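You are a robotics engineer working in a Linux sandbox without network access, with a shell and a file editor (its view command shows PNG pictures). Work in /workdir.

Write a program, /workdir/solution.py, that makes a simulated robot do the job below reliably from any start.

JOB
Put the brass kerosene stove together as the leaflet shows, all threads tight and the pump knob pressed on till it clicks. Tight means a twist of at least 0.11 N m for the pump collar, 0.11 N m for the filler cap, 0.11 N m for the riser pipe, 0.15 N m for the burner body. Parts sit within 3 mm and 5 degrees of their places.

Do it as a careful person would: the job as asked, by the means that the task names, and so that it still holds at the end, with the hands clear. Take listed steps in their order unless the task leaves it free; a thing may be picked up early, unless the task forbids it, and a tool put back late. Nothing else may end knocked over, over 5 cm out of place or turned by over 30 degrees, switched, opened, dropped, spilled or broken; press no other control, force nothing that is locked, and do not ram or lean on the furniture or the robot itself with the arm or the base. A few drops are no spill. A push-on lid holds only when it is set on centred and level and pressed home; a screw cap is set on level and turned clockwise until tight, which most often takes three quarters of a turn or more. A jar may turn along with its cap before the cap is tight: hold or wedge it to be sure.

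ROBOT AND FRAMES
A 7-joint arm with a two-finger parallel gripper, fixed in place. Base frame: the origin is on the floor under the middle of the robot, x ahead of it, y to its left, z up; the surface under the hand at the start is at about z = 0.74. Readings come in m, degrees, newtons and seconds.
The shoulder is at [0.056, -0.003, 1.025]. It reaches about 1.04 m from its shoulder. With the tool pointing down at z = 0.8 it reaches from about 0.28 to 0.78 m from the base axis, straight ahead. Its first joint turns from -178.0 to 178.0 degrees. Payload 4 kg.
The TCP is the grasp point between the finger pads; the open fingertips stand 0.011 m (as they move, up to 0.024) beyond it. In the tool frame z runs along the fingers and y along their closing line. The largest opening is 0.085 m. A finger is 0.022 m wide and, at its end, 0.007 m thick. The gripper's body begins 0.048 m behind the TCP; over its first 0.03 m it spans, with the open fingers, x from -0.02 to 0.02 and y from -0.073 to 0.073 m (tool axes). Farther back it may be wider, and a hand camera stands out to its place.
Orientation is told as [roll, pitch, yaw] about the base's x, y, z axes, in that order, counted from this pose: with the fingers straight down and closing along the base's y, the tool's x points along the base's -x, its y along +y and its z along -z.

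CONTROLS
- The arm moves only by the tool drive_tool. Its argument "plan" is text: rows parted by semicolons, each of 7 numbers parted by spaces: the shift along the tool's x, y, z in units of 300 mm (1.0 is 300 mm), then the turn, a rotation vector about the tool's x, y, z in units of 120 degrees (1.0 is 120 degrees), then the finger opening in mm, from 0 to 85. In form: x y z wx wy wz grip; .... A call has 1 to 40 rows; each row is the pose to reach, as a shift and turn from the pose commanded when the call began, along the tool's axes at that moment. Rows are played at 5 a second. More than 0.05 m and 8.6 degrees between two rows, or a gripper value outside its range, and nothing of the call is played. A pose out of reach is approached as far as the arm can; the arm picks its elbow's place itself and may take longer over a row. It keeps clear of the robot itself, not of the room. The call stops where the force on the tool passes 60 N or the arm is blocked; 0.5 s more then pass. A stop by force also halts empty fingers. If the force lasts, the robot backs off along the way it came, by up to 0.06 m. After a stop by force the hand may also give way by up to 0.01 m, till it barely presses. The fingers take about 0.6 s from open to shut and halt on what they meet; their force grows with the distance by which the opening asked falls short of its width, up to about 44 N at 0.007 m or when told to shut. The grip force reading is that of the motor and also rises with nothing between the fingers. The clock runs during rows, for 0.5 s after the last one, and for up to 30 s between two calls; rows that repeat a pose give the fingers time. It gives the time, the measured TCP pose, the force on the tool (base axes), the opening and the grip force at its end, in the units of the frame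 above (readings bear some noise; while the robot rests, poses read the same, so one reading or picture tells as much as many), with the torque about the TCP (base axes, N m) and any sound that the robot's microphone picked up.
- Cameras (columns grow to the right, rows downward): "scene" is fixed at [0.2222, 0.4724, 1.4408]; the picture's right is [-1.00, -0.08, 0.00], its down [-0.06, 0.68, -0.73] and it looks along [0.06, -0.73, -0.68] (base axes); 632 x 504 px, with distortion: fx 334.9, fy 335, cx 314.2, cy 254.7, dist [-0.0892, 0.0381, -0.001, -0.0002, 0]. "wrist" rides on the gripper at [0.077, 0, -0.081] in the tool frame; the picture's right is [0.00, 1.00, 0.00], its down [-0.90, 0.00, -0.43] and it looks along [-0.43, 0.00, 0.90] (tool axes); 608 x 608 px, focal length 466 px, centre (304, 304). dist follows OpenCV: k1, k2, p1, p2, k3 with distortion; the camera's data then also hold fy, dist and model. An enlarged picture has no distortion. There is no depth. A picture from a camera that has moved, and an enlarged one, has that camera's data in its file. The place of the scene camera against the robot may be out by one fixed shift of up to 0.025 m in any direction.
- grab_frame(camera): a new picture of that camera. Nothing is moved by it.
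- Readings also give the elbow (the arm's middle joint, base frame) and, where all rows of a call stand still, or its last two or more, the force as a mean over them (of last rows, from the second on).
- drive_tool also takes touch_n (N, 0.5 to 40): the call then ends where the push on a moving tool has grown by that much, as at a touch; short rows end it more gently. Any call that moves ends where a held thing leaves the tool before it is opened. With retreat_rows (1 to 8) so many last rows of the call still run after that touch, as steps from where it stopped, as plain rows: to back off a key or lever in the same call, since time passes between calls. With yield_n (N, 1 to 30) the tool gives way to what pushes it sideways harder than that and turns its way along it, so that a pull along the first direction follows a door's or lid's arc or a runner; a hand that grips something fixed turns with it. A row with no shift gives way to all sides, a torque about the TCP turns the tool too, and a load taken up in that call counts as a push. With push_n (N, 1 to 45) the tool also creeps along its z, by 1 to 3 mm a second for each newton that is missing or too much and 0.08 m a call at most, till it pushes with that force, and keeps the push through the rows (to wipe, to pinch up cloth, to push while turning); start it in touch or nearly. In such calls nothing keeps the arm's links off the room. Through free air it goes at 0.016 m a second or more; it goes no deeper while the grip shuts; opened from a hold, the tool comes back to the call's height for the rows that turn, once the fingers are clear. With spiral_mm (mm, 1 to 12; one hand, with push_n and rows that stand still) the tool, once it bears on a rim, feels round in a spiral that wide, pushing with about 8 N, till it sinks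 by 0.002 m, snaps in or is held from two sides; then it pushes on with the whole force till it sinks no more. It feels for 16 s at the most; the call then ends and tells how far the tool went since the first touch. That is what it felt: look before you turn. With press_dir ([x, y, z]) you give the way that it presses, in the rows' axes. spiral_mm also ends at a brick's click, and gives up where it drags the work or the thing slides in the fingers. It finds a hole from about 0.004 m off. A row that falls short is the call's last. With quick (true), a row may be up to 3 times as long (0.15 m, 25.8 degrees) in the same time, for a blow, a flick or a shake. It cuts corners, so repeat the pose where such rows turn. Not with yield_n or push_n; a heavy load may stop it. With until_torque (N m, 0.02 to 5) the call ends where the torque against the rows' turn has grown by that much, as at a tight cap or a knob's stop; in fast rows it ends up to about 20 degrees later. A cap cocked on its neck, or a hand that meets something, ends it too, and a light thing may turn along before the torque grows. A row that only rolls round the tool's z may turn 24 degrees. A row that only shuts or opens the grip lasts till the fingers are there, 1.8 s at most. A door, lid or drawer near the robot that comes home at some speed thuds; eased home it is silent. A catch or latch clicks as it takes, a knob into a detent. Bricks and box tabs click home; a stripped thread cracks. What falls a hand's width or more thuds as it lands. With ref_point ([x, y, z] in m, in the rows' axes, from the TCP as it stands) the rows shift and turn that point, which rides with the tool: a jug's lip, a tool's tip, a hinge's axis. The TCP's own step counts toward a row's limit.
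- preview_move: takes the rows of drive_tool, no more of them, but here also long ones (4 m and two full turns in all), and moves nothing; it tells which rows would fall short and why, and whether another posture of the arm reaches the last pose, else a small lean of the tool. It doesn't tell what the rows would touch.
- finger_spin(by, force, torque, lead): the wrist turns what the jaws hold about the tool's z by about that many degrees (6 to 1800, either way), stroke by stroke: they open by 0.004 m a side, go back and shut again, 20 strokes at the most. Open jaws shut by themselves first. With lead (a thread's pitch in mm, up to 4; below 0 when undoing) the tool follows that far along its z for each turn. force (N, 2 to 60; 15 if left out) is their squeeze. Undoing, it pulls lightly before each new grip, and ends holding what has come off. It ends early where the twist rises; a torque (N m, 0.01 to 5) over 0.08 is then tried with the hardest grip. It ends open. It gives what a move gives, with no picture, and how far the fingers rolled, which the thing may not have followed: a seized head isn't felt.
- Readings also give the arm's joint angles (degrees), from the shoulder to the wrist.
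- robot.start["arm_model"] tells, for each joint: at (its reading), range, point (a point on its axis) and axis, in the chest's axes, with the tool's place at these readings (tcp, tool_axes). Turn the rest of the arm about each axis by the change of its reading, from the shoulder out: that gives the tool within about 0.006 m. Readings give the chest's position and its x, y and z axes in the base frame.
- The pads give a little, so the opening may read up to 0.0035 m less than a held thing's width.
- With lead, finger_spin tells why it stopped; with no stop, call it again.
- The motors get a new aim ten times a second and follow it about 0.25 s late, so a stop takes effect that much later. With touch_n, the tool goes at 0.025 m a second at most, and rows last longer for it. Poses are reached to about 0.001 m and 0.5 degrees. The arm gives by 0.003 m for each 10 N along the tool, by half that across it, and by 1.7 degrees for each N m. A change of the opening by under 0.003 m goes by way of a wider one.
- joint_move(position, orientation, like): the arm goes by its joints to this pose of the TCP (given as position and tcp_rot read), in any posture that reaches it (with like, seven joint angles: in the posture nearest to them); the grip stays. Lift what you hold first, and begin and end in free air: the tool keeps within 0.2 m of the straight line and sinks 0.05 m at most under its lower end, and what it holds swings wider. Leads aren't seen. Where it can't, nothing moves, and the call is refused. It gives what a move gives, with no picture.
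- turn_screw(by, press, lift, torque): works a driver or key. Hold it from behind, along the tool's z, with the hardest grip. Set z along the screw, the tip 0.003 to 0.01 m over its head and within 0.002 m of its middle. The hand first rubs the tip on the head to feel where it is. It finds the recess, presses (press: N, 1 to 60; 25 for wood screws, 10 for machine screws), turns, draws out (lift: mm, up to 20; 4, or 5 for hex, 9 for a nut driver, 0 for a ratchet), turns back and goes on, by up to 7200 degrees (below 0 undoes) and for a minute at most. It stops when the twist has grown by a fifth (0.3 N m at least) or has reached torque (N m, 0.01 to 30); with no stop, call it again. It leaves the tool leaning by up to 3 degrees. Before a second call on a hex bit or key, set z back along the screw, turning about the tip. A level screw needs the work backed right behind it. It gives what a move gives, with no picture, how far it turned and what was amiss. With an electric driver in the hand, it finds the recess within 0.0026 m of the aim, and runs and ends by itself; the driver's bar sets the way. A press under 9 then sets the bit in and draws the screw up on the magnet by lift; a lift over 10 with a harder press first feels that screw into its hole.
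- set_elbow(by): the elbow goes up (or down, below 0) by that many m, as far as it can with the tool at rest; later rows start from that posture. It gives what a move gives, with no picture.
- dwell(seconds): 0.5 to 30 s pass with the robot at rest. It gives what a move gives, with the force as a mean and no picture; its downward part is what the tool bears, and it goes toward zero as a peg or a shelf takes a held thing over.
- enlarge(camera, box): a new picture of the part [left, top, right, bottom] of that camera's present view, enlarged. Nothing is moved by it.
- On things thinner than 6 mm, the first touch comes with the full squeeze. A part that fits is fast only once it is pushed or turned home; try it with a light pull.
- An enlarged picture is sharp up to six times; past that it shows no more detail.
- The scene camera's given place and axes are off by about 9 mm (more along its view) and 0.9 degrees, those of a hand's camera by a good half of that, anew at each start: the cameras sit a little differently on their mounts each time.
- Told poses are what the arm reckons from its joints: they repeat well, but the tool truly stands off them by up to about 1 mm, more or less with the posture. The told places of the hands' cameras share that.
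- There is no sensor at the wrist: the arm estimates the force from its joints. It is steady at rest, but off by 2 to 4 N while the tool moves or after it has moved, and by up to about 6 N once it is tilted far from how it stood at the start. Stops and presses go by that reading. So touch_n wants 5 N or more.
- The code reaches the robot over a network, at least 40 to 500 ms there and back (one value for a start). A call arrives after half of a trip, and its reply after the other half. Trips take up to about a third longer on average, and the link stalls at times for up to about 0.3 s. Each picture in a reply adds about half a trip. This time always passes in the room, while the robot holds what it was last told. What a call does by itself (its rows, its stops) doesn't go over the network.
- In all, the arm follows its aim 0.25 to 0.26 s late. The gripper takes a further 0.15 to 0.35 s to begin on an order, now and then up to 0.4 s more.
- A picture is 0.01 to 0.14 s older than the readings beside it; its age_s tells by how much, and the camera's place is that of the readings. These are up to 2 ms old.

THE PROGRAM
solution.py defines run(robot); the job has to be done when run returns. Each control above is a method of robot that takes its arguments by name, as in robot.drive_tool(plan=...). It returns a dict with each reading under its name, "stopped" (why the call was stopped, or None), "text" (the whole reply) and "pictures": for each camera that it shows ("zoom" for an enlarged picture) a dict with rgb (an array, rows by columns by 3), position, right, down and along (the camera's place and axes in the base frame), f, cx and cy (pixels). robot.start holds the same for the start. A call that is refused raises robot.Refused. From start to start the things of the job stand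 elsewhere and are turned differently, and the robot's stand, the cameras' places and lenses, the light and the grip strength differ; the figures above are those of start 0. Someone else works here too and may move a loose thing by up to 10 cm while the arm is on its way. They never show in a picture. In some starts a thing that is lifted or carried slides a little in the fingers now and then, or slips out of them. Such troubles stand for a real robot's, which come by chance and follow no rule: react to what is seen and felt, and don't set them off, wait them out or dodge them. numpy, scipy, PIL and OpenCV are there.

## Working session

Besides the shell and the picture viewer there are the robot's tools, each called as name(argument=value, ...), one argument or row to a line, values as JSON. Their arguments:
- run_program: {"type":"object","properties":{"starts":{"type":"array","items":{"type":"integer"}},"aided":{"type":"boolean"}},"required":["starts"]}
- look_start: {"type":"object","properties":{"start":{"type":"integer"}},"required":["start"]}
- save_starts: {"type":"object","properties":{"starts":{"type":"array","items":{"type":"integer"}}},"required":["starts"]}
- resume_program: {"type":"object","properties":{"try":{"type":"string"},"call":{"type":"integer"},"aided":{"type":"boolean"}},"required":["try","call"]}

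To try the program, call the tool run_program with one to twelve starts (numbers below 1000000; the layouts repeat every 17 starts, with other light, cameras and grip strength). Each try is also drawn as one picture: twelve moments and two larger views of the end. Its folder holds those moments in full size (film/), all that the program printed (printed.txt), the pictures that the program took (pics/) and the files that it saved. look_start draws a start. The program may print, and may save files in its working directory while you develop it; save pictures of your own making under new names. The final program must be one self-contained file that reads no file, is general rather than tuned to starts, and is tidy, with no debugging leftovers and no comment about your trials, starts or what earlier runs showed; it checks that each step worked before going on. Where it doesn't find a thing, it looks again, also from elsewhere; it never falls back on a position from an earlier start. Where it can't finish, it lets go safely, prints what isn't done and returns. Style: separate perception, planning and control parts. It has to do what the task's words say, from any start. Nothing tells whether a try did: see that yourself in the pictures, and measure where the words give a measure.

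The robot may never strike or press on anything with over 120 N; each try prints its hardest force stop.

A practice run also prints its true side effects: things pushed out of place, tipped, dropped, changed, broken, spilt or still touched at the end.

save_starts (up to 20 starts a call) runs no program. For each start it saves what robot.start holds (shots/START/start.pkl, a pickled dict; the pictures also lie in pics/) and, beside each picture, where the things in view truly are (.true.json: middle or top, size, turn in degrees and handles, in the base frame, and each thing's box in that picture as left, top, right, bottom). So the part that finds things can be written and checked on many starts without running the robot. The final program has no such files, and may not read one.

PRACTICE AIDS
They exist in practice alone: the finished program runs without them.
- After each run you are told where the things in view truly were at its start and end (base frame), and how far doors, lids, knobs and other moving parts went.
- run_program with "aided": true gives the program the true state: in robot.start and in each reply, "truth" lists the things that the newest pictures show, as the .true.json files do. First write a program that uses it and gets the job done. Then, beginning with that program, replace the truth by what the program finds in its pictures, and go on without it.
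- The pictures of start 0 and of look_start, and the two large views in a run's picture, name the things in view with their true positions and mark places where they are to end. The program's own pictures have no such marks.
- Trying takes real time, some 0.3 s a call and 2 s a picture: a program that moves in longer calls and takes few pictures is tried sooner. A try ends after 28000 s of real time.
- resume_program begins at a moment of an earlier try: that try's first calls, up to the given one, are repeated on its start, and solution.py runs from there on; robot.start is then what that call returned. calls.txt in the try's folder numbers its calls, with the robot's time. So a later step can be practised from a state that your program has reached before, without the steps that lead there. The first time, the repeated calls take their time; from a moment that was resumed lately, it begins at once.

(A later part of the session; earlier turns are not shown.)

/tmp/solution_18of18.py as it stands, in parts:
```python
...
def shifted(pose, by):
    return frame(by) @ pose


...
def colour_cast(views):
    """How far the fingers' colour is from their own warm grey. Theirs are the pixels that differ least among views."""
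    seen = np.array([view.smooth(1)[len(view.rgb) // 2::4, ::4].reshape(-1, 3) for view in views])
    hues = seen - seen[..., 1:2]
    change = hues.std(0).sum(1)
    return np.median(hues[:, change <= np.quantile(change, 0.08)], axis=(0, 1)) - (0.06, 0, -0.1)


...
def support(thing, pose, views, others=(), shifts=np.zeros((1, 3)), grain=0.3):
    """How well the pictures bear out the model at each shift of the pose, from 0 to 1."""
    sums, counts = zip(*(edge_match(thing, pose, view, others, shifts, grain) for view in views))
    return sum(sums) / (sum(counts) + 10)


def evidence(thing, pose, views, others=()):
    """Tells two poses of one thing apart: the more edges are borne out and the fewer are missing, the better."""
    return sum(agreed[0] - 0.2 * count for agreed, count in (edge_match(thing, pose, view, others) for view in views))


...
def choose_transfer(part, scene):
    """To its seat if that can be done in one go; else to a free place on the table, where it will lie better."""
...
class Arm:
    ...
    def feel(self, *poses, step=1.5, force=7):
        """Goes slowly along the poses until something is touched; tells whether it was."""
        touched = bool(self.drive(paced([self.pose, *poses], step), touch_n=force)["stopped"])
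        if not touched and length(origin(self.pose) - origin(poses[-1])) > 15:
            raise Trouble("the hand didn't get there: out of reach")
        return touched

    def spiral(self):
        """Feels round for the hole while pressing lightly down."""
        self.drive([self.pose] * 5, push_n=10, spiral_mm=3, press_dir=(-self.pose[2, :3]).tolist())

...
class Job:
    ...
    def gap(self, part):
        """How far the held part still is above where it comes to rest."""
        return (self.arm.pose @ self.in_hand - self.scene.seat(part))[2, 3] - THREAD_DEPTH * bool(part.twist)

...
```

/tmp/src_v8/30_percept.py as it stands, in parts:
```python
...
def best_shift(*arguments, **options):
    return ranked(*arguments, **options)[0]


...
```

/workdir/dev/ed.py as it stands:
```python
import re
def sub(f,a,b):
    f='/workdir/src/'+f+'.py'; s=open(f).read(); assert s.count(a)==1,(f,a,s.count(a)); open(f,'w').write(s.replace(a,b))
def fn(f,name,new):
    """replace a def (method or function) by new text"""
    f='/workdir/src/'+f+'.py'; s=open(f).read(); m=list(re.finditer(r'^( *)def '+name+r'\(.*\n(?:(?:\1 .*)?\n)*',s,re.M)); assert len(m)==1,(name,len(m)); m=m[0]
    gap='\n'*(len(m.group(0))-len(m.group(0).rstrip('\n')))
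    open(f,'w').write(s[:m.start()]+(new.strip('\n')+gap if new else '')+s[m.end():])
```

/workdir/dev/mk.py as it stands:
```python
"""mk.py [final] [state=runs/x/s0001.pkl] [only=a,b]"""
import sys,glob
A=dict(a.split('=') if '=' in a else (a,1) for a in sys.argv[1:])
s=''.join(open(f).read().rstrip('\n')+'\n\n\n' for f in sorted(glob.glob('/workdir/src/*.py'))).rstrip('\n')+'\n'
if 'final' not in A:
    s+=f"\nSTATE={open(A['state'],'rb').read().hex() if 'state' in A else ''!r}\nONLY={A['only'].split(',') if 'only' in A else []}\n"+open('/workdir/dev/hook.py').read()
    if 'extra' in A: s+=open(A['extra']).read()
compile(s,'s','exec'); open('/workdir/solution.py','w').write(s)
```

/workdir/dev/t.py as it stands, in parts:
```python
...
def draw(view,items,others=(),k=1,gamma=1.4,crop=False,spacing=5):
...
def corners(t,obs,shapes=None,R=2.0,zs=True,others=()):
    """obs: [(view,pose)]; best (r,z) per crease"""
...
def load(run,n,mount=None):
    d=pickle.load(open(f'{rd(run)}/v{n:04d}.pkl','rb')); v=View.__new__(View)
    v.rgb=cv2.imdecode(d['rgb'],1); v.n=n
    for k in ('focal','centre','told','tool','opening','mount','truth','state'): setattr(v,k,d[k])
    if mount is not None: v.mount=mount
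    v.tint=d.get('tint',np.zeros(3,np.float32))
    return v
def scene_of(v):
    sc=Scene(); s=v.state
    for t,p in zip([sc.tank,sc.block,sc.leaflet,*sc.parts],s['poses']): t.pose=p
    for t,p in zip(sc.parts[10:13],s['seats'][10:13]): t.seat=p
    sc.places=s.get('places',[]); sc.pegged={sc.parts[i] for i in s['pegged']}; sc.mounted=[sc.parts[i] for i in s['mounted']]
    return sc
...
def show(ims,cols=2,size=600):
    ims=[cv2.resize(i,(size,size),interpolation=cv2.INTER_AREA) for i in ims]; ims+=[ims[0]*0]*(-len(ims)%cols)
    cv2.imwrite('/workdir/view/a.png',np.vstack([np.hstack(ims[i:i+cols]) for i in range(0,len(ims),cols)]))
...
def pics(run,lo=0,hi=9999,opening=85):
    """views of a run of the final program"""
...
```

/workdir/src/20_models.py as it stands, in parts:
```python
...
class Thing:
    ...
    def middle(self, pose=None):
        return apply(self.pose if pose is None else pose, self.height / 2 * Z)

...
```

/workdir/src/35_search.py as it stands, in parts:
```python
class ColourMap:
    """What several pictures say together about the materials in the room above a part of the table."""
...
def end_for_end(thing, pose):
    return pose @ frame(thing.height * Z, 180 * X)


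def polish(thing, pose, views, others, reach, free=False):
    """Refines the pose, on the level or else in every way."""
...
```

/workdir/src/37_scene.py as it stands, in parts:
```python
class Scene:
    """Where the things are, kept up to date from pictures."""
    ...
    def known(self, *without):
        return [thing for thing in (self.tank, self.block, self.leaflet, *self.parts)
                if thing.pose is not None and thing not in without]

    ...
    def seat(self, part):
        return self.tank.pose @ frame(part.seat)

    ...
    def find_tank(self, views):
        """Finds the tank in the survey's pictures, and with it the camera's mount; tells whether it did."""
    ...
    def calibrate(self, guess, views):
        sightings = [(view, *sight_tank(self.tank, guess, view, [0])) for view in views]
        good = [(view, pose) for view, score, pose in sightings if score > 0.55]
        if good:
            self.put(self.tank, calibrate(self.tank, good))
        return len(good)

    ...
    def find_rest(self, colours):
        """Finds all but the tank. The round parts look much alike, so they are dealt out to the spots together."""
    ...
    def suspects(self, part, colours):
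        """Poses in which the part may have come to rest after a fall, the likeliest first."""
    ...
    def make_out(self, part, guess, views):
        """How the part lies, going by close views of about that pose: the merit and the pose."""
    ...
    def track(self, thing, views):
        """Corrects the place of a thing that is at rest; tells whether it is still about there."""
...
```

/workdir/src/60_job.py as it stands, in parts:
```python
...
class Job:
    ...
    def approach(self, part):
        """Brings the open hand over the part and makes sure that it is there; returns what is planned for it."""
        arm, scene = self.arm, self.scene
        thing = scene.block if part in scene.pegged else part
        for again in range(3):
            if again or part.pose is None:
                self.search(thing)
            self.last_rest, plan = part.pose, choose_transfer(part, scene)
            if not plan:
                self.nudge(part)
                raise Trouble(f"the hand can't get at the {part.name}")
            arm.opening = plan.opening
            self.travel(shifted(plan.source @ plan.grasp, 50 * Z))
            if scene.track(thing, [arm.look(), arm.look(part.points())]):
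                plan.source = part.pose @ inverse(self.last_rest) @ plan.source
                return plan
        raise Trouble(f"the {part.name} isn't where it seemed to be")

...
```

```bash
cd /workdir && export OMP_NUM_THREADS=1 && python3 - <<'E'
exec(open('dev/ed.py').read())
sub('60_job','''        for again in range(3):
            if again:
                arm.spiral()
            if not arm.feel(shifted(arm.pose, -(self.gap(part) + 8) * Z)):
                return False
            if self.gap(part) < (8 if part.slim else 2.8) or part.clicks and arm.clicked:''','''        early, late = (8, 15) if part.slim else (2.8, 8)
        for again in range(3):
            if again:
                arm.spiral()
            if not arm.feel(shifted(arm.pose, -(self.gap(part) + late) * Z)):
                return False
            if self.gap(part) < early or part.clicks and arm.clicked:''')
E
python3 dev/mk.py "only=pump rod,pump collar,stove leg" extra=dev/x5.py
```

```text
(no output)
```

run_program(
  starts=[403,412,415],
  aided=true,
)

```text
start 403: the program ran to its end; ended at 957 s after 339 calls; force stops 0; side effects: none; picture: runs/057_start403/film.png
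truly, at the start (base frame, m): stove tank middle [0.483, -0.287, 0.803], turned 0.0 degrees; pump rod middle [0.51, -0.079, 0.79], turned -124.0 degrees; spirit cup middle [0.315, -0.258, 0.747], turned 90.0 degrees; burner thimble middle [0.327, -0.48, 0.748], turned -106.0 degrees; flame cap middle [0.295, -0.107, 0.752], turned 61.0 degrees; wind shield middle [0.391, -0.065, 0.765], turned 126.0 degrees; stove leg middle [0.536, -0.041, 0.835], turned -124.0 degrees; stove leg middle [0.561, -0.004, 0.835], turned -124.0 degrees; stove leg middle [0.586, 0.033, 0.835], turned -124.0 degrees; pan ring middle [0.612, -0.599, 0.75], turned -117.0 degrees; filler cap middle [0.381, -0.422, 0.75], turned 115.0 degrees; riser pipe middle [0.485, -0.116, 0.809], turned -124.0 degrees; pump collar middle [0.547, -0.433, 0.748], turned 125.0 degrees; burner body middle [0.402, -0.682, 0.761], turned 9.0 degrees; pump knob middle [0.42, -0.506, 0.753], turned -46.0 degrees
truly, at the end (base frame, m): stove tank middle [0.484, -0.287, 0.803], turned 0.0 degrees; pump rod middle [0.535, -0.305, 0.853], turned 178.0 degrees; spirit cup middle [0.315, -0.258, 0.747], turned 90.0 degrees; burner thimble middle [0.327, -0.48, 0.748], turned -106.0 degrees; flame cap middle [0.295, -0.107, 0.752], turned 61.0 degrees; wind shield middle [0.391, -0.065, 0.765], turned 126.0 degrees; stove leg middle [0.484, -0.37, 0.851], turned 70.0 degrees; stove leg middle [0.565, -0.228, 0.851], turned 53.0 degrees; stove leg middle [0.402, -0.229, 0.851], turned 82.0 degrees; pan ring middle [0.612, -0.599, 0.75], turned -117.0 degrees; filler cap middle [0.381, -0.422, 0.75], turned 115.0 degrees; riser pipe middle [0.485, -0.116, 0.809], turned -124.0 degrees; pump collar middle [0.534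, -0.305, 0.863], turned 147.0 degrees; burner body middle [0.402, -0.682, 0.761], turned 9.0 degrees; pump knob middle [0.42, -0.506, 0.753], turned -46.0 degrees; peg block middle [0.536, -0.041, 0.764], turned 56.0 degrees
Trouble with the pump rod: injected.
Trouble with the pump collar: injected.
Trouble with the stove leg: injected.
Trouble with the stove leg: injected.
Trouble with the stove leg: injected.
Not put on: filler cap, riser pipe, spirit cup, burner body, burner thimble, flame cap, wind shield, pump knob, pan ring.

start 412: the program ran to its end; ended at 1483 s after 513 calls; force stops 0; side effects: stove leg on the floor; picture: runs/057_start412/film.png
truly, at the start (base frame, m): stove tank middle [0.558, 0.236, 0.803], turned 141.0 degrees; pump rod middle [0.424, 0.383, 0.79], turned -57.0 degrees; spirit cup middle [0.531, 0.041, 0.747], turned -28.0 degrees; burner thimble middle [0.892, 0.043, 0.748], turned 52.0 degrees; flame cap middle [0.228, 0.472, 0.752], turned 152.0 degrees; wind shield middle [0.291, 0.329, 0.765], turned 73.0 degrees; stove leg middle [0.399, 0.421, 0.835], turned -57.0 degrees; stove leg middle [0.375, 0.459, 0.835], turned -57.0 degrees; stove leg middle [0.35, 0.496, 0.835], turned -57.0 degrees; pan ring middle [0.802, 0.161, 0.75], turned 132.0 degrees; filler cap middle [0.633, 0.397, 0.75], turned -102.0 degrees; riser pipe middle [0.449, 0.346, 0.809], turned -57.0 degrees; pump collar middle [0.709, -0.064, 0.748], turned 126.0 degrees; burner body middle [0.644, -0.001, 0.761], turned 111.0 degrees; pump knob middle [0.607, 0.082, 0.753], turned -133.0 degrees; peg block middle [0.399, 0.421, 0.764], turned 123.0 degrees
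truly, at the end (base frame, m): stove tank middle [0.558, 0.236, 0.803], turned 141.0 degrees; pump rod middle [0.53, 0.282, 0.853], turned -94.0 degrees; spirit cup middle [0.531, 0.041, 0.747], turned -28.0 degrees; burner thimble middle [0.892, 0.043, 0.748], turned 52.0 degrees; flame cap middle [0.228, 0.472, 0.752], turned 152.0 degrees; wind shield middle [0.291, 0.329, 0.765], turned 73.0 degrees; stove leg middle [0.609, 0.3, 0.851], turned 170.0 degrees; stove leg middle [0.585, 0.139, 0.851], turned 117.0 degrees; pan ring middle [0.802, 0.161, 0.75], turned 132.0 degrees; filler cap middle [0.633, 0.397, 0.75], turned -102.0 degrees; riser pipe middle [0.449, 0.346, 0.809], turned -57.0 degrees; pump collar middle [0.53, 0.281, 0.863], turned -32.0 degrees; burner body middle [0.644, -0.001, 0.761], turned 111.0 degrees; pump knob middle [0.591, 0.116, 0.753], turned -132.0 degrees
Trouble with the pump rod: injected.
Trouble with the pump collar: injected.
Trouble with the stove leg: injected.
Trouble with the stove leg: injected.
Trouble with the stove leg: the stove leg isn't to be seen.
Trouble with the stove leg: injected.
Not put on: filler cap, riser pipe, spirit cup, burner body, burner thimble, flame cap, wind shield, pump knob, stove leg, pan ring.

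start 415: the program ran to its end; ended at 748 s after 306 calls; force stops 0; side effects: none; picture: runs/057_start415/film.png
truly, at the start (base frame, m): stove tank middle [0.469, -0.203, 0.803], turned -87.0 degrees; spirit cup middle [0.352, -0.384, 0.747], turned 119.0 degrees; wind shield middle [0.305, -0.155, 0.765], turned -105.0 degrees; stove leg middle [0.552, 0.089, 0.835], turned -82.0 degrees; pan ring middle [0.575, -0.518, 0.75], turned -89.0 degrees; filler cap middle [0.326, -0.477, 0.75], turned 133.0 degrees; pump collar middle [0.605, -0.261, 0.748], turned 151.0 degrees; burner body middle [0.488, -0.383, 0.761], turned -160.0 degrees; pump knob middle [0.249, -0.363, 0.753], turned 36.0 degrees
truly, at the end (base frame, m): stove tank middle [0.469, -0.204, 0.803], turned -87.0 degrees; pump rod middle [0.454, -0.255, 0.853], turned -88.0 degrees; spirit cup middle [0.352, -0.384, 0.747], turned 119.0 degrees; flame cap middle [0.402, 0.028, 0.752], turned -86.0 degrees; wind shield middle [0.305, -0.155, 0.765], turned -105.0 degrees; stove leg middle [0.386, -0.208, 0.851], turned -122.0 degrees; stove leg middle [0.531, -0.281, 0.851], turned -65.0 degrees; stove leg middle [0.523, -0.119, 0.851], turned -141.0 degrees; pan ring middle [0.575, -0.518, 0.75], turned -89.0 degrees; filler cap middle [0.326, -0.477, 0.75], turned 133.0 degrees; riser pipe middle [0.571, -0.045, 0.809], turned -82.0 degrees; pump collar middle [0.454, -0.255, 0.863], turned 153.0 degrees; burner body middle [0.488, -0.383, 0.761], turned -160.0 degrees; pump knob middle [0.249, -0.363, 0.753], turned 36.0 degrees; leaflet middle [0.768, -0.099, 0.873], turned -96.0 degrees; peg block middle [0.559, 0.044, 0.764], turned 98.0 degrees
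Trouble with the pump rod: injected.
Trouble with the pump collar: injected.
Trouble with the stove leg: injected.
Trouble with the stove leg: injected.
Trouble with the stove leg: injected.
Not put on: filler cap, riser pipe, spirit cup, burner body, burner thimble, flame cap, wind shield, pump knob, pan ring.
```

```bash
cd /workdir && export OMP_NUM_THREADS=1 && cp -r src /tmp/src_v9 && timeout 60 python3 dev/mk.py final && wc -l solution.py && awk 'length>120' solution.py | wc -l; grep -c -E "open\(|pickle|truth|DEV" solution.py; diff /tmp/solution_18of18.py solution.py; sed -n 1,5p solution.py; grep -n "#" solution.py | cut -c1-150
```

```text
1853 solution.py
0
0
225c225
< TABLE = 740.0
---
> TABLE, BLOCK_HEIGHT = 740.0, 48
325c325
<     return Thing("peg block", [Block("wood", (-115, -25, 0), (115, 25, 48))], period=180)
---
>     return Thing("peg block", [Block("wood", (-115, -25, 0), (115, 25, BLOCK_HEIGHT))], period=180)
347c347
<            Lathe("mirror", (3, 16), (3, 86.5), (2.55, 88), (0, 88))]
---
>            Lathe("mirror", (3, 16), (3, 86), (2, 88), (0, 88))]
742c742
<     return poses + [shifted(flat, height * Z) for height in (48, 70)]
---
>     return poses + [shifted(flat, height * Z) for height in (BLOCK_HEIGHT, 70)]
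745,749c745,758
< def perched(part, perch, views, others):
<     """Fits the part round a spot on top of another thing, where colours may not tell: merits and poses."""
<     poses = []
<     for rest in part.rests():
<         poses += turns(shifted(rest, perch - TABLE * Z), likely_turns(part, rest), part.height / 2 * Z)
---
> def perched(part, perch):
>     """Poses of a small part at rest on that spot on top of another thing."""
>     return [pose for rest in part.rests()
>             for pose in turns(shifted(rest, perch - TABLE * Z), likely_turns(part, rest), part.height / 2 * Z)]
> 
> 
> def wedged(mouth):
>     """Poses of a slim part that stands aslant, with its foot caught in the mouth of a hole."""
>     return [frame(mouth - 4 * Z, polar(tilt, heading))
>             for tilt in range(4, 44, 3) for heading in spread(0, 360, 170 / tilt)]
> 
> 
> def outline_matches(part, poses, reach, views, others):
>     """Fits the part within reach of those poses by its edges alone, where colours may not tell: merits and poses."""
752c761
<         for pose in ranked(part, poses, views, (30, 30, 5), 2.5, axes=(X, Y, Z))[:3]:
---
>         for pose in ranked(part, poses, views, (reach, reach, 5), 2.5, axes=(X, Y, Z))[:3]:
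992a1002,1006
>     def peg_holes(self, parts):
>         if self.block.pose is None:
>             return []
>         return [apply(self.block.pose, (*part.peg[:2], BLOCK_HEIGHT)) for part in parts if part.peg]
> 
997,998c1011,1015
<         pegs = [] if self.block.pose is None else apply(self.block.pose, spread((-112, 0, 48), (112, 0, 48), 45))
<         return [*apply(self.tank.pose, spots), *pegs]
---
>         return [*apply(self.tank.pose, spots), *self.peg_holes(self.parts)]
> 
>     def mouths(self, part):
>         """The mouths of the part's socket on the stove and of its hole in the peg block."""
>         return [apply(self.seat(part), part.entry * Z), *self.peg_holes([part])]
1005,1006c1022,1025
<         if part.extent < 50:
<             matches += [match for perch in self.perches() for match in perched(part, perch, colours.views, others)]
---
>         for perch in self.perches() if part.extent < 50 else ():
>             matches += outline_matches(part, perched(part, perch), 30, colours.views, others)
>         for mouth in self.mouths(part) if part.slim else ():
>             matches += outline_matches(part, wedged(mouth), 3, colours.views, others)
1693a1713
>         early, late = (8, 15) if part.slim else (2.8, 8)
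1697c1717
<             if not arm.feel(shifted(arm.pose, -(self.gap(part) + 8) * Z)):
---
>             if not arm.feel(shifted(arm.pose, -(self.gap(part) + late) * Z)):
1699c1719
<             if self.gap(part) < (8 if part.slim else 2.8) or part.clicks and arm.clicked:
---
>             if self.gap(part) < early or part.clicks and arm.clicked:
"""Puts the brass kerosene stove together in the leaflet's order, guided by the wrist camera.

Lengths are in mm, angles in degrees, and poses are 4 x 4 matrices in the robot's base frame.
The parts of the file: geometry, models, perception, planning, control, and the job itself.
"""
19:# ---------------------------------------------------------------------------- geometry
223:# ---------------------------------------------------------------------------- models
236:    period: float = 0        # the turn about z after which it looks the same; 0 for a round thing
237:    probes: tuple = None     # points on it and beside it, where its outline from above won't do
238:    pose: np.ndarray = None  # None while it isn't known where it is
273:    seat: np.ndarray         # where its foot belongs, in the tank's frame
274:    entry: float             # how far above its seat it first meets its counterpart
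275:    on_rod: bool = False     # whether that counterpart is the pump rod, which may lean
276:    grip: np.ndarray         # the middle of where the pads hold it, in its own frame
277:    width: float             # its width there
278:    depth: float             # how far below the grip the fingertips may reach
279:    peg: tuple = None        # where its foot stands in the peg block
280:    twist: float = 0         # the torque that its thread gets, N m
281:    clicks: bool = False     # whether it is pressed on till it clicks
410:# ---------------------------------------------------------------------------- perception
1077:# ---------------------------------------------------------------------------- planning
1271:    source: np.ndarray       # the part's pose where it is taken
1272:    target: np.ndarray       # and where it is set down
1273:    grasp: np.ndarray        # the tool's pose in the part's frame
1274:    opening: float           # of the fingers before they shut
1359:# ---------------------------------------------------------------------------- control
1490:# ---------------------------------------------------------------------------- the job
1495:        self.held, self.in_hand = None, np.eye(4)    # the part between the fingers, and its pose in the tool's frame
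1496:        self.last_rest = None                        # where the part at hand was last known to be at rest
1497:        self.reviewed = False                        # whether the stove has been looked over for the part at hand
1500:    # Getting about and looking.
1597:    # Taking a part.
1675:    # Putting it on the stove.
1778:    # Getting over troubles.
```

run_program(
  starts=[618,619,620,621,622,623],
)

```text
start 618: the program ran to its end; ended at 996 s after 363 calls; force stops 0; side effects: none; picture: runs/058_start618/film.png
truly, at the start (base frame, m): stove tank middle [0.324, 0.336, 0.803], turned -42.0 degrees; pump rod middle [0.186, 0.528, 0.79], turned -18.0 degrees; spirit cup middle [0.493, 0.389, 0.747], turned 142.0 degrees; burner thimble middle [0.433, 0.103, 0.748], turned 38.0 degrees; flame cap middle [0.073, 0.409, 0.752], turned -48.0 degrees; wind shield middle [0.355, 0.571, 0.765], turned -159.0 degrees; stove leg middle [0.144, 0.542, 0.835], turned -18.0 degrees; stove leg middle [0.101, 0.556, 0.835], turned -18.0 degrees; stove leg middle [0.058, 0.57, 0.835], turned -18.0 degrees; pan ring middle [0.759, 0.335, 0.75], turned -160.0 degrees; filler cap middle [0.474, 0.265, 0.75], turned -167.0 degrees; riser pipe middle [0.229, 0.513, 0.809], turned -18.0 degrees; pump collar middle [0.489, 0.095, 0.748], turned -50.0 degrees; burner body middle [0.602, 0.112, 0.761], turned -122.0 degrees; pump knob middle [0.365, 0.127, 0.753], turned 62.0 degrees; idli plate middle [0.687, -0.093, 0.754], turned -45.0 degrees
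truly, at the end (base frame, m): stove tank middle [0.324, 0.335, 0.803], turned -42.0 degrees; spirit cup middle [0.332, 0.344, 0.867], turned 164.0 degrees; flame cap middle [0.332, 0.345, 0.908], turned -90.0 degrees; wind shield middle [0.332, 0.344, 0.895], turned -169.0 degrees; stove leg middle [0.269, 0.274, 0.851], turned -52.0 degrees; stove leg middle [0.424, 0.325, 0.851], turned -62.0 degrees; stove leg middle [0.302, 0.433, 0.851], turned -51.0 degrees; pan ring middle [0.326, 0.338, 0.937], turned -42.0 degrees; filler cap middle [0.275, 0.356, 0.826], turned -116.0 degrees; pump collar middle [0.35, 0.289, 0.863], turned -8.0 degrees; burner body middle [0.332, 0.344, 0.885], turned -104.0 degrees; pump knob middle [0.351, 0.288, 0.9], turned 121.0 degrees
Trouble with the burner thimble: the fingers missed the burner thimble.
The stove is put together.

start 619: the program ran to its end; ended at 968 s after 343 calls; force stops 0; side effects: none; picture: runs/058_start619/film.png
truly, at the start (base frame, m): stove tank middle [0.469, -0.203, 0.803], turned -87.0 degrees; pump rod middle [0.565, 0.0, 0.79], turned -82.0 degrees; flame cap middle [0.402, 0.028, 0.752], turned -86.0 degrees; stove leg middle [0.559, 0.044, 0.835], turned -82.0 degrees; stove leg middle [0.552, 0.089, 0.835], turned -82.0 degrees; stove leg middle [0.546, 0.134, 0.835], turned -82.0 degrees; riser pipe middle [0.571, -0.045, 0.809], turned -82.0 degrees; peg block middle [0.559, 0.044, 0.764], turned 98.0 degrees; leaflet middle [0.768, -0.099, 0.873], turned -96.0 degrees
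truly, at the end (base frame, m): stove tank middle [0.469, -0.203, 0.803], turned -87.0 degrees; spirit cup middle [0.48, -0.203, 0.867], turned -179.0 degrees; flame cap middle [0.48, -0.202, 0.908], turned -113.0 degrees; wind shield middle [0.48, -0.203, 0.895], turned -104.0 degrees; stove leg middle [0.386, -0.207, 0.851], turned -127.0 degrees; stove leg middle [0.531, -0.281, 0.851], turned -111.0 degrees; stove leg middle [0.522, -0.118, 0.851], turned -118.0 degrees; pan ring middle [0.47, -0.203, 0.937], turned -87.0 degrees; filler cap middle [0.448, -0.154, 0.826], turned 176.0 degrees; pump collar middle [0.454, -0.254, 0.863], turned 147.0 degrees; burner body middle [0.48, -0.202, 0.885], turned -172.0 degrees; pump knob middle [0.454, -0.255, 0.9], turned 10.0 degrees; peg block middle [0.558, 0.044, 0.764], turned 98.0 degrees; leaflet middle [0.768, -0.099, 0.873], turned -96.0 degrees
Trouble with the pump rod: it slipped from the fingers.
The stove is put together.

start 620: the program ran to its end; ended at 903 s after 319 calls; force stops 0; side effects: none; picture: runs/058_start620/film.png
truly, at the start (base frame, m): stove tank middle [0.344, -0.245, 0.803], turned -145.0 degrees; pump rod middle [0.396, -0.025, 0.79], turned -76.0 degrees; spirit cup middle [0.389, -0.611, 0.747], turned 52.0 degrees; burner thimble middle [0.329, -0.531, 0.748], turned -7.0 degrees; flame cap middle [0.597, -0.069, 0.752], turned -118.0 degrees; wind shield middle [0.506, -0.061, 0.765], turned -7.0 degrees; stove leg middle [0.385, 0.019, 0.835], turned -76.0 degrees; stove leg middle [0.374, 0.063, 0.835], turned -76.0 degrees; stove leg middle [0.363, 0.106, 0.835], turned -76.0 degrees; pan ring middle [0.684, -0.555, 0.75], turned 146.0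 degrees; filler cap middle [0.581, -0.382, 0.75], turned 109.0 degrees; riser pipe middle [0.407, -0.068, 0.809], turned -76.0 degrees; pump collar middle [0.378, -0.464, 0.748], turned 137.0 degrees; burner body middle [0.562, -0.303, 0.761], turned -173.0 degrees; pump knob middle [0.449, -0.489, 0.753], turned 156.0 degrees
truly, at the end (base frame, m): stove tank middle [0.343, -0.244, 0.803], turned -145.0 degrees; spirit cup middle [0.35, -0.254, 0.867], turned 66.0 degrees; flame cap middle [0.35, -0.254, 0.908], turned -153.0 degrees; wind shield middle [0.349, -0.254, 0.895], turned -43.0 degrees; stove leg middle [0.296, -0.176, 0.851], turned -115.0 degrees; stove leg middle [0.309, -0.338, 0.851], turned -145.0 degrees; stove leg middle [0.443, -0.246, 0.851], turned -136.0 degrees; pan ring middle [0.344, -0.246, 0.937], turned -146.0 degrees; filler cap middle [0.375, -0.201, 0.826], turned 116.0 degrees; pump collar middle [0.292, -0.258, 0.863], turned 151.0 degrees; burner body middle [0.35, -0.254, 0.885], turned 142.0 degrees; pump knob middle [0.291, -0.258, 0.9], turned -169.0 degrees; peg block middle [0.385, 0.019, 0.764], turned 104.0 degrees
The stove is put together.

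start 621: the program ran to its end; ended at 886 s after 323 calls; force stops 0; side effects: none; picture: runs/058_start621/film.png
truly, at the start (base frame, m): stove tank middle [0.33, -0.191, 0.803], turned 93.0 degrees; pump rod middle [0.399, 0.025, 0.79], turned -87.0 degrees; spirit cup middle [0.364, -0.363, 0.747], turned 2.0 degrees; burner thimble middle [0.511, -0.177, 0.748], turned 44.0 degrees; flame cap middle [0.488, 0.134, 0.752], turned -135.0 degrees; wind shield middle [0.255, 0.079, 0.765], turned 165.0 degrees; stove leg middle [0.397, 0.07, 0.835], turned -87.0 degrees; stove leg middle [0.395, 0.115, 0.835], turned -87.0 degrees; stove leg middle [0.393, 0.16, 0.835], turned -87.0 degrees; pan ring middle [0.575, -0.493, 0.75], turned -143.0 degrees; filler cap middle [0.289, -0.572, 0.75], turned -106.0 degrees; riser pipe middle [0.4, -0.02, 0.809], turned -87.0 degrees; pump collar middle [0.291, -0.379, 0.748], turned 13.0 degrees; burner body middle [0.226, -0.412, 0.761], turned 167.0 degrees; pump knob middle [0.355, -0.502, 0.753], turned 132.0 degrees
truly, at the end (base frame, m): stove tank middle [0.33, -0.191, 0.803], turned 93.0 degrees; spirit cup middle [0.318, -0.192, 0.867], turned -15.0 degrees; flame cap middle [0.318, -0.192, 0.908], turned 169.0 degrees; wind shield middle [0.318, -0.192, 0.895], turned 108.0 degrees; stove leg middle [0.412, -0.187, 0.851], turned -128.0 degrees; stove leg middle [0.266, -0.113, 0.851], turned -128.0 degrees; stove leg middle [0.275, -0.275, 0.851], turned -166.0 degrees; pan ring middle [0.313, -0.184, 0.937], turned -147.0 degrees; filler cap middle [0.35, -0.241, 0.826], turned -70.0 degrees; riser pipe middle [0.318, -0.192, 0.844], turned -96.0 degrees; pump collar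 middle [0.344, -0.14, 0.863], turned 49.0 degrees; burner body middle [0.318, -0.192, 0.885], turned 172.0 degrees; pump knob middle [0.345, -0.14, 0.9], turned -135.0 degrees; peg block middle [0.396, 0.07, 0.764], turned 92.0 degrees
The stove is put together.

start 622: the program ran to its end; ended at 953 s after 319 calls; force stops 0; side effects: none; picture: runs/058_start622/film.png
truly, at the start (base frame, m): stove tank middle [0.417, 0.278, 0.803], turned -144.0 degrees; pump rod middle [0.286, 0.54, 0.79], turned -45.0 degrees; spirit cup middle [0.529, -0.003, 0.747], turned -83.0 degrees; burner thimble middle [0.558, 0.112, 0.748], turned -149.0 degrees; flame cap middle [0.148, 0.44, 0.752], turned 1.0 degrees; wind shield middle [0.345, 0.622, 0.765], turned -114.0 degrees; stove leg middle [0.254, 0.572, 0.835], turned -45.0 degrees; stove leg middle [0.223, 0.604, 0.835], turned -45.0 degrees; stove leg middle [0.191, 0.636, 0.835], turned -45.0 degrees; pan ring middle [0.778, 0.249, 0.75], turned 104.0 degrees; filler cap middle [0.541, 0.403, 0.75], turned 122.0 degrees; riser pipe middle [0.317, 0.507, 0.809], turned -45.0 degrees; pump collar middle [0.471, 0.092, 0.748], turned 174.0 degrees; burner body middle [0.478, 0.47, 0.761], turned -162.0 degrees; pump knob middle [0.64, 0.052, 0.753], turned 109.0 degrees; leaflet middle [0.584, 0.643, 0.873], turned -38.0 degrees
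truly, at the end (base frame, m): stove tank middle [0.416, 0.278, 0.803], turned -144.0 degrees; spirit cup middle [0.424, 0.269, 0.867], turned -47.0 degrees; flame cap middle [0.424, 0.269, 0.908], turned -41.0 degrees; wind shield middle [0.424, 0.269, 0.895], turned -153.0 degrees; stove leg middle [0.368, 0.345, 0.851], turned -79.0 degrees; stove leg middle [0.384, 0.183, 0.851], turned -94.0 degrees; stove leg middle [0.517, 0.278, 0.851], turned -84.0 degrees; pan ring middle [0.434, 0.27, 0.937], turned 96.0 degrees; filler cap middle [0.447, 0.321, 0.826], turned 120.0 degrees; pump collar middle [0.365, 0.263, 0.863], turned -151.0 degrees; burner body middle [0.423, 0.269, 0.885], turned 158.0 degrees; pump knob middle [0.365, 0.263, 0.9], turned 135.0 degrees
The stove is put together.

start 623: the program ran to its end; ended at 972 s after 309 calls; force stops 0; side effects: stove shield is still touched; picture: runs/058_start623/film.png
truly, at the start (base frame, m): stove tank middle [0.456, -0.128, 0.803], turned 116.0 degrees; pump rod middle [0.437, 0.107, 0.79], turned -96.0 degrees; spirit cup middle [0.37, -0.314, 0.747], turned 157.0 degrees; burner thimble middle [0.463, -0.362, 0.748], turned -133.0 degrees; flame cap middle [0.315, 0.075, 0.752], turned -163.0 degrees; wind shield middle [0.585, 0.092, 0.765], turned 177.0 degrees; stove leg middle [0.441, 0.152, 0.835], turned -96.0 degrees; stove leg middle [0.446, 0.197, 0.835], turned -96.0 degrees; stove leg middle [0.451, 0.242, 0.835], turned -96.0 degrees; pan ring middle [0.611, -0.476, 0.75], turned -3.0 degrees; filler cap middle [0.304, -0.414, 0.75], turned 28.0 degrees; riser pipe middle [0.432, 0.063, 0.809], turned -96.0 degrees; pump collar middle [0.451, -0.528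, 0.748], turned -140.0 degrees; burner body middle [0.553, -0.297, 0.761], turned 13.0 degrees; pump knob middle [0.286, -0.132, 0.753], turned 175.0 degrees; idli plate middle [0.37, -0.652, 0.754], turned -90.0 degrees
truly, at the end (base frame, m): stove tank middle [0.456, -0.128, 0.803], turned 116.0 degrees; pump rod middle [0.45, -0.074, 0.853], turned -155.0 degrees; spirit cup middle [0.446, -0.133, 0.867], turned 164.0 degrees; flame cap middle [0.446, -0.133, 0.908], turned 162.0 degrees; wind shield middle [0.424, -0.24, 0.965], turned -54.0 degrees; stove leg middle [0.441, 0.152, 0.835], turned -96.0 degrees; stove leg middle [0.446, 0.197, 0.835], turned -96.0 degrees; stove leg middle [0.451, 0.242, 0.835], turned -96.0 degrees; pan ring middle [0.611, -0.476, 0.75], turned -3.0 degrees; filler cap middle [0.493, -0.166, 0.826], turned 65.0 degrees; riser pipe middle [0.445, -0.133, 0.844], turned -134.0 degrees; pump collar middle [0.45, -0.075, 0.863], turned -105.0 degrees; burner body middle [0.445, -0.133, 0.885], turned 4.0 degrees; pump knob middle [0.286, -0.132, 0.753], turned 175.0 degrees; leaflet middle [0.807, -0.068, 0.873], turned -86.0 degrees
Trouble with the wind shield: it slipped from the fingers.
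Trouble with the wind shield: the wind shield doesn't go onto its seat.
Trouble with the wind shield: the hand didn't get there: out of reach.
Trouble with the wind shield: the hand didn't get there: out of reach.
Trouble with the wind shield: the hand didn't get there: out of reach.
Trouble with the wind shield: the hand didn't get there: out of reach.
Trouble with the wind shield: the hand didn't get there: out of reach.
Trouble with the wind shield: the hand didn't get there: out of reach.
Stopped: the wind shield couldn't be put on.
Not put on: wind shield, pump knob, stove leg, stove leg, stove leg, pan ring.
```

```bash
cd /workdir && tail -75 runs/058_start623/calls.txt | awk '{printf "%s:%s ",$1,substr($4,1,5)}'; timeout 100 python3 - <<'E'
import glob,os,cv2,numpy as np
F=sorted(f for f in glob.glob('runs/058_start623/pics/*.png') if 236<int(os.path.basename(f)[:3])); print(len(F))
ims=[]
for f in F[-26:]+sorted(glob.glob('runs/058_start623/film/*.png'))[-2:]:
    im=cv2.resize(cv2.imread(f),(215,215),interpolation=cv2.INTER_AREA); cv2.putText(im,os.path.basename(f)[:5],(2,12),0,.4,(0,255,0)); ims.append(im)
ims+=[ims[0]*0]*(-len(ims)%7)
cv2.imwrite('view/a.png',np.vstack([np.hstack(ims[i:i+7]) for i in range(0,len(ims),7)]))
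E
```

```text
235:enlar 236:drive 237:drive 238:drive 239:drive 240:drive 241:drive 242:drive 243:drive 244:drive 245:drive 246:set_e 247:drive 248:enlar 249:drive 250:enlar 251:drive 252:enlar 253:drive 254:grab_ 255:enlar 256:drive 257:drive 258:drive 259:drive 260:drive 261:drive 262:set_e 263:grab_ 264:enlar 265:drive 266:drive 267:drive 268:drive 269:drive 270:drive 271:drive 272:drive 273:grab_ 274:enlar 275:drive 276:drive 277:drive 278:drive 279:drive 280:drive 281:drive 282:drive 283:drive 284:drive 285:grab_ 286:enlar 287:drive 288:drive 289:drive 290:drive 291:drive 292:drive 293:drive 294:drive 295:drive 296:set_e 297:drive 298:set_e 299:drive 300:set_e 301:drive 302:set_e 303:drive 304:set_e 305:drive 306:set_e 307:drive 308:drive 309:drive 21
```

View /workdir/view/a.png

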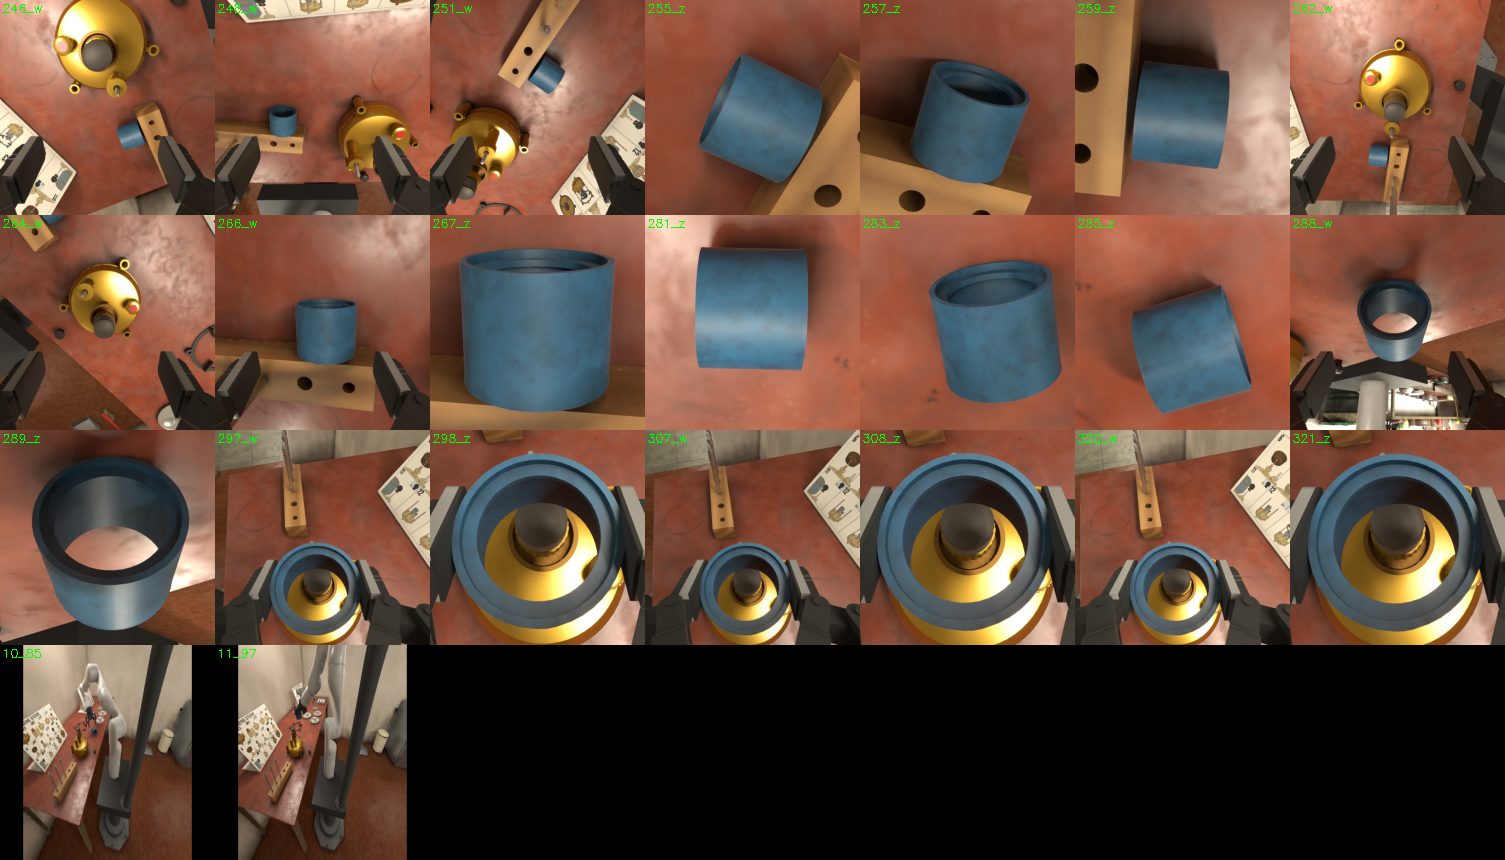

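```bash
cd /workdir && export OMP_NUM_THREADS=1 && grep -n -A1 "shield = " src/20_models.py; cat > dev/w4.py <<'E'
exec(open('/workdir/dev/t.py').read())
V=pics('58_623'); W=[v for v in V if v.focal<600]; k=next(i for i,v in enumerate(V) if v.focal>600)-1
sc=Scene(); S=V[1:k-6]; V[0].tint[:]=colour_cast([V[0],*S]); print(sc.find_tank(S),sc.calibrate(sc.tank.pose,V[k-6:k])); sc.find_rest(ColourMap(S,sc.tank.middle(),560))
for p in sc.parts[:8]: p.pose=sc.seat(p); sc.mounted.append(p); sc.pegged.discard(p)
D={v.n:v for v in V}; print(sc.track(sc.tank,[D[262],D[264]]))
p=sc.parts[8]; g=sc.suspects(p,ColourMap([D[246],D[248],D[251]],(480,60),300))[0]
s,q=sc.make_out(p,g,[D[255],D[257],D[259]]); print('first',s,p.middle(q),q[:3,2]); p.pose=q
ix=sc.parts.index
pickle.dump(dict(tint=V[0].tint,places=sc.places,poses=[t.pose for t in (sc.tank,sc.block,sc.leaflet,*sc.parts)],pegged=[ix(p) for p in sc.pegged],mounted=[ix(p) for p in sc.mounted],mount=V[0].mount,seats=[p.seat for p in sc.parts],opening=85),open('/tmp/s623.pkl','wb'))
pl=choose_transfer(p,sc); print('target',p.middle(pl.target),pl.target[:3,2])
C=[D[281],D[283],D[285]]; s,q=sc.make_out(p,pl.target,C); print('second',s,p.middle(q),q[:3,2]); pickle.dump((pl.target,q),open('/tmp/q623.pkl','wb'))
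O=sc.known(p); ims=[]
for a in (q,end_for_end(p,q)):
    a=polish(p,a,C,O,1.5,True); print([round(evidence(p,a,[v],O)) for v in C+[D[289]]],support(p,a,C,O),support(p,a,[D[289]],O)); ims+=[draw(v,[(p,a)],O) for v in C+[D[289]]]
show(ims,4,350)
E
timeout 500 python3 dev/w4.py
```

```text
134:    shield = Lathe("blue", (27.5, 0), (30.5, 0), (30.5, 50), (27.5, 50), (27.5, 8), (23.3, 8), (23.3, 5),
135-                   (27.5, 5), (27.5, 0))
True 6
True
first 0.7517325893427361 [492.21  81.22 771.02] [-0.99  0.11  0.  ]
target [ 378.18 -361.22  770.46] [-0.77  0.64  0.  ]
second 0.8466280422703297 [ 371.07 -370.49  770.85] [ 0.76 -0.65  0.  ]
[201, 440, 368, 178] [0.85] [0.36]
[201, 433, 370, 269] [0.73] [0.4]
```

View /workdir/view/a.png

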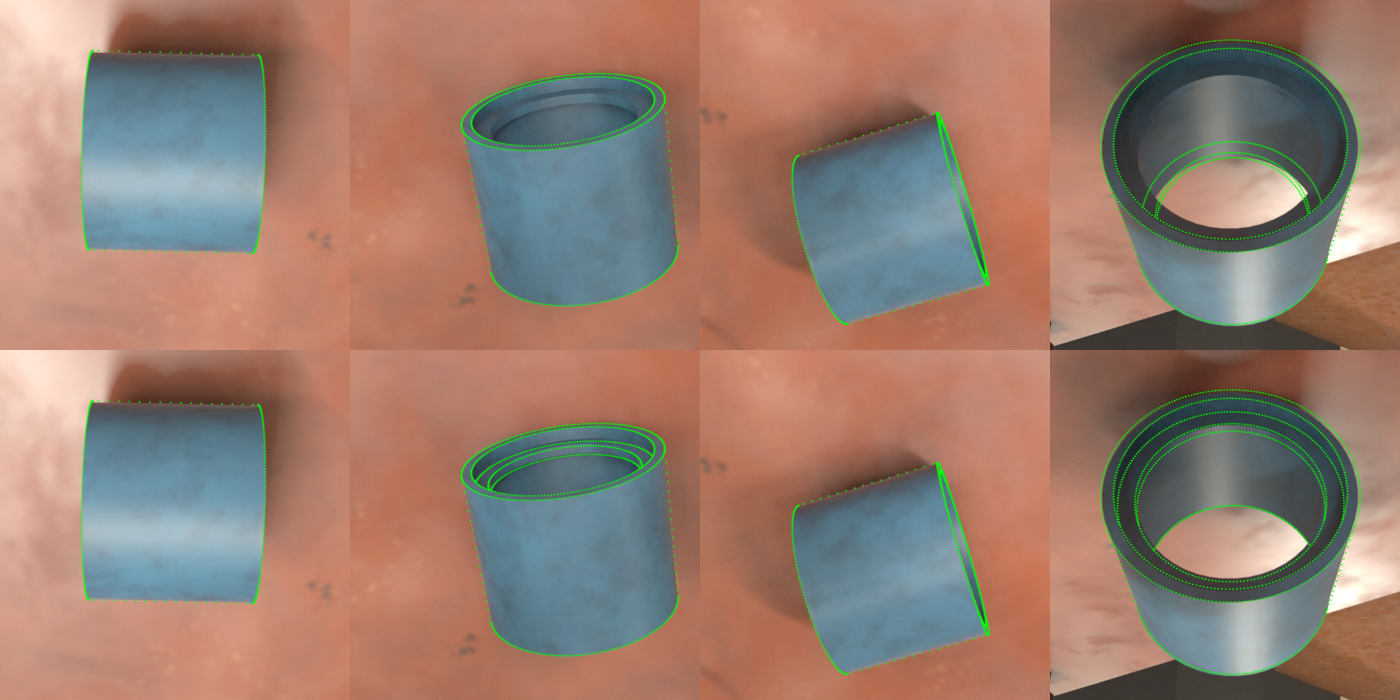

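```bash
cd /workdir && export OMP_NUM_THREADS=1 && sed -n 136,141p src/30_percept.py; grep -n -A16 "def agreement\|def edge_field\|def orient" src/30_percept.py | head -40; cat > dev/w5.py <<'E'
exec(open('/workdir/dev/t.py').read())
S=pickle.load(open('/tmp/s623.pkl','rb')); V=pics('58_623',240); V[0].mount[:]=S['mount']; V[0].tint[:]=S['tint']; V[0].state=S; sc=scene_of(V[0]); D={v.n:v for v in V}; p=sc.parts[8]; O=sc.known(p)
q1=p.pose; q2=end_for_end(p,pickle.load(open('/tmp/q623.pkl','rb'))[1]); obs=[]
for q,N in ((q1,(257,267)),(q2,(283,289))):
    for n in N:
        a=best_shift(p,[q],[D[n]],3,.3,O)
        for _ in range(2): a=polish(p,a,[D[n]],O,.6,True)
        obs.append((D[n],a)); print(n,[round(evidence(p,b,[D[n]],O)) for b in (a,end_for_end(p,a))])
        if len(sys.argv)>1: corners(p,obs[-1:],R=1)
if len(sys.argv)>1: corners(p,obs,R=1)
E
timeout 300 python3 dev/w5.py 1
```

```text
    if len(points) == 0:
        return np.zeros(len(shifts)), 0
    nx, ny = edge_pixels(view, pose, points, tangents)[1].T
    found = sample(view.edge_field(blur), view.project(apply(pose, points) + shifts[:, None]))
    return found[..., 0] @ (nx * nx - ny * ny) + found[..., 1] @ (2 * nx * ny), len(points)

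54:    def edge_field(self, blur):
55-        """Per pixel: cosine and sine of twice the edge normal's angle, scaled by how clear the edge is."""
56-        gx, gy = (cv2.Sobel(self.smooth(blur), -1, dx, 1 - dx) for dx in (1, 0))
57-        xx, yy, xy = (sum(cv2.split(product)) for product in (gx * gx, gy * gy, gx * gy))
58-        floor = 6 * np.median(xx + yy) + (0.25 / blur) ** 2
59-        return np.dstack([xx - yy, 2 * xy]) / (xx + yy + floor)[..., None]
60-
61-    @functools.lru_cache(12)
62-    def likeness(self, colour):
63-        """How much each pixel looks like that material, from 0 to 1; not a number on the fingers."""
64-        red, green, blue = (layer - cast for layer, cast in zip(cv2.split(self.smooth(1)), self.tint))
65-        likeness = COLOURS[colour](red - green, green - blue, np.exp(green)).astype(np.float32)
66-        for pad in finger_blocks(self.opening):
67-            outline = cv2.convexHull(self.project(apply(self.tool, pad.corners)).astype(np.int32))
68-            cv2.fillConvexPoly(likeness, outline, math.nan)
69-        return likeness
70-
257 [373, 385]
wind shield 0 (23.3,5)->(22.30,6.9) 0.42 (23.3,8)->(22.35,6.9) 0.46 (27.5,0)->(27.55,0.0) 0.60 (27.5,5)->(27.95,4.0) 0.40 (30.5,0)->(30.30,0.0) 0.49 (30.5,50)->(30.75,49.9) 0.60
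267 [560, 527]
wind shield 0 (23.3,5)->(22.30,6.9) 0.58 (23.3,8)->(22.75,7.0) 0.70 (27.5,0)->(27.50,0.0) 0.53 (27.5,5)->(28.20,4.0) 0.39 (30.5,0)->(30.15,0.1) 0.42 (30.5,50)->(30.60,49.9) 0.60
283 [435, 438]
wind shield 0 (23.3,5)->(22.35,6.9) 0.45 (23.3,8)->(22.40,6.9) 0.49 (27.5,0)->(27.60,0.0) 0.44 (27.5,5)->(27.45,3.8) 0.36 (30.5,0)->(30.25,0.0) 0.46 (30.5,50)->(30.40,50.1) 0.55
289 [417, 275]
wind shield 0 (23.3,5)->(22.50,4.0) 0.60 (23.3,8)->(24.15,6.0) 0.33 (27.5,0)->(27.50,0.0) 0.47 (27.5,5)->(27.50,3.9) 0.31 (27.5,50)->(27.55,49.8) 0.66 (30.5,0)->(30.10,0.0) 0.65 (30.5,50)->(30.45,50.4) 0.71
wind shield 0 (23.3,5)->(22.50,3.9) 0.46 (23.3,8)->(22.35,6.9) 0.42 (27.5,0)->(27.50,0.0) 0.51 (27.5,5)->(27.45,3.8) 0.35 (27.5,50)->(27.55,49.8) 0.66 (30.5,0)->(30.15,0.0) 0.50 (30.5,50)->(30.55,50.0) 0.60
```

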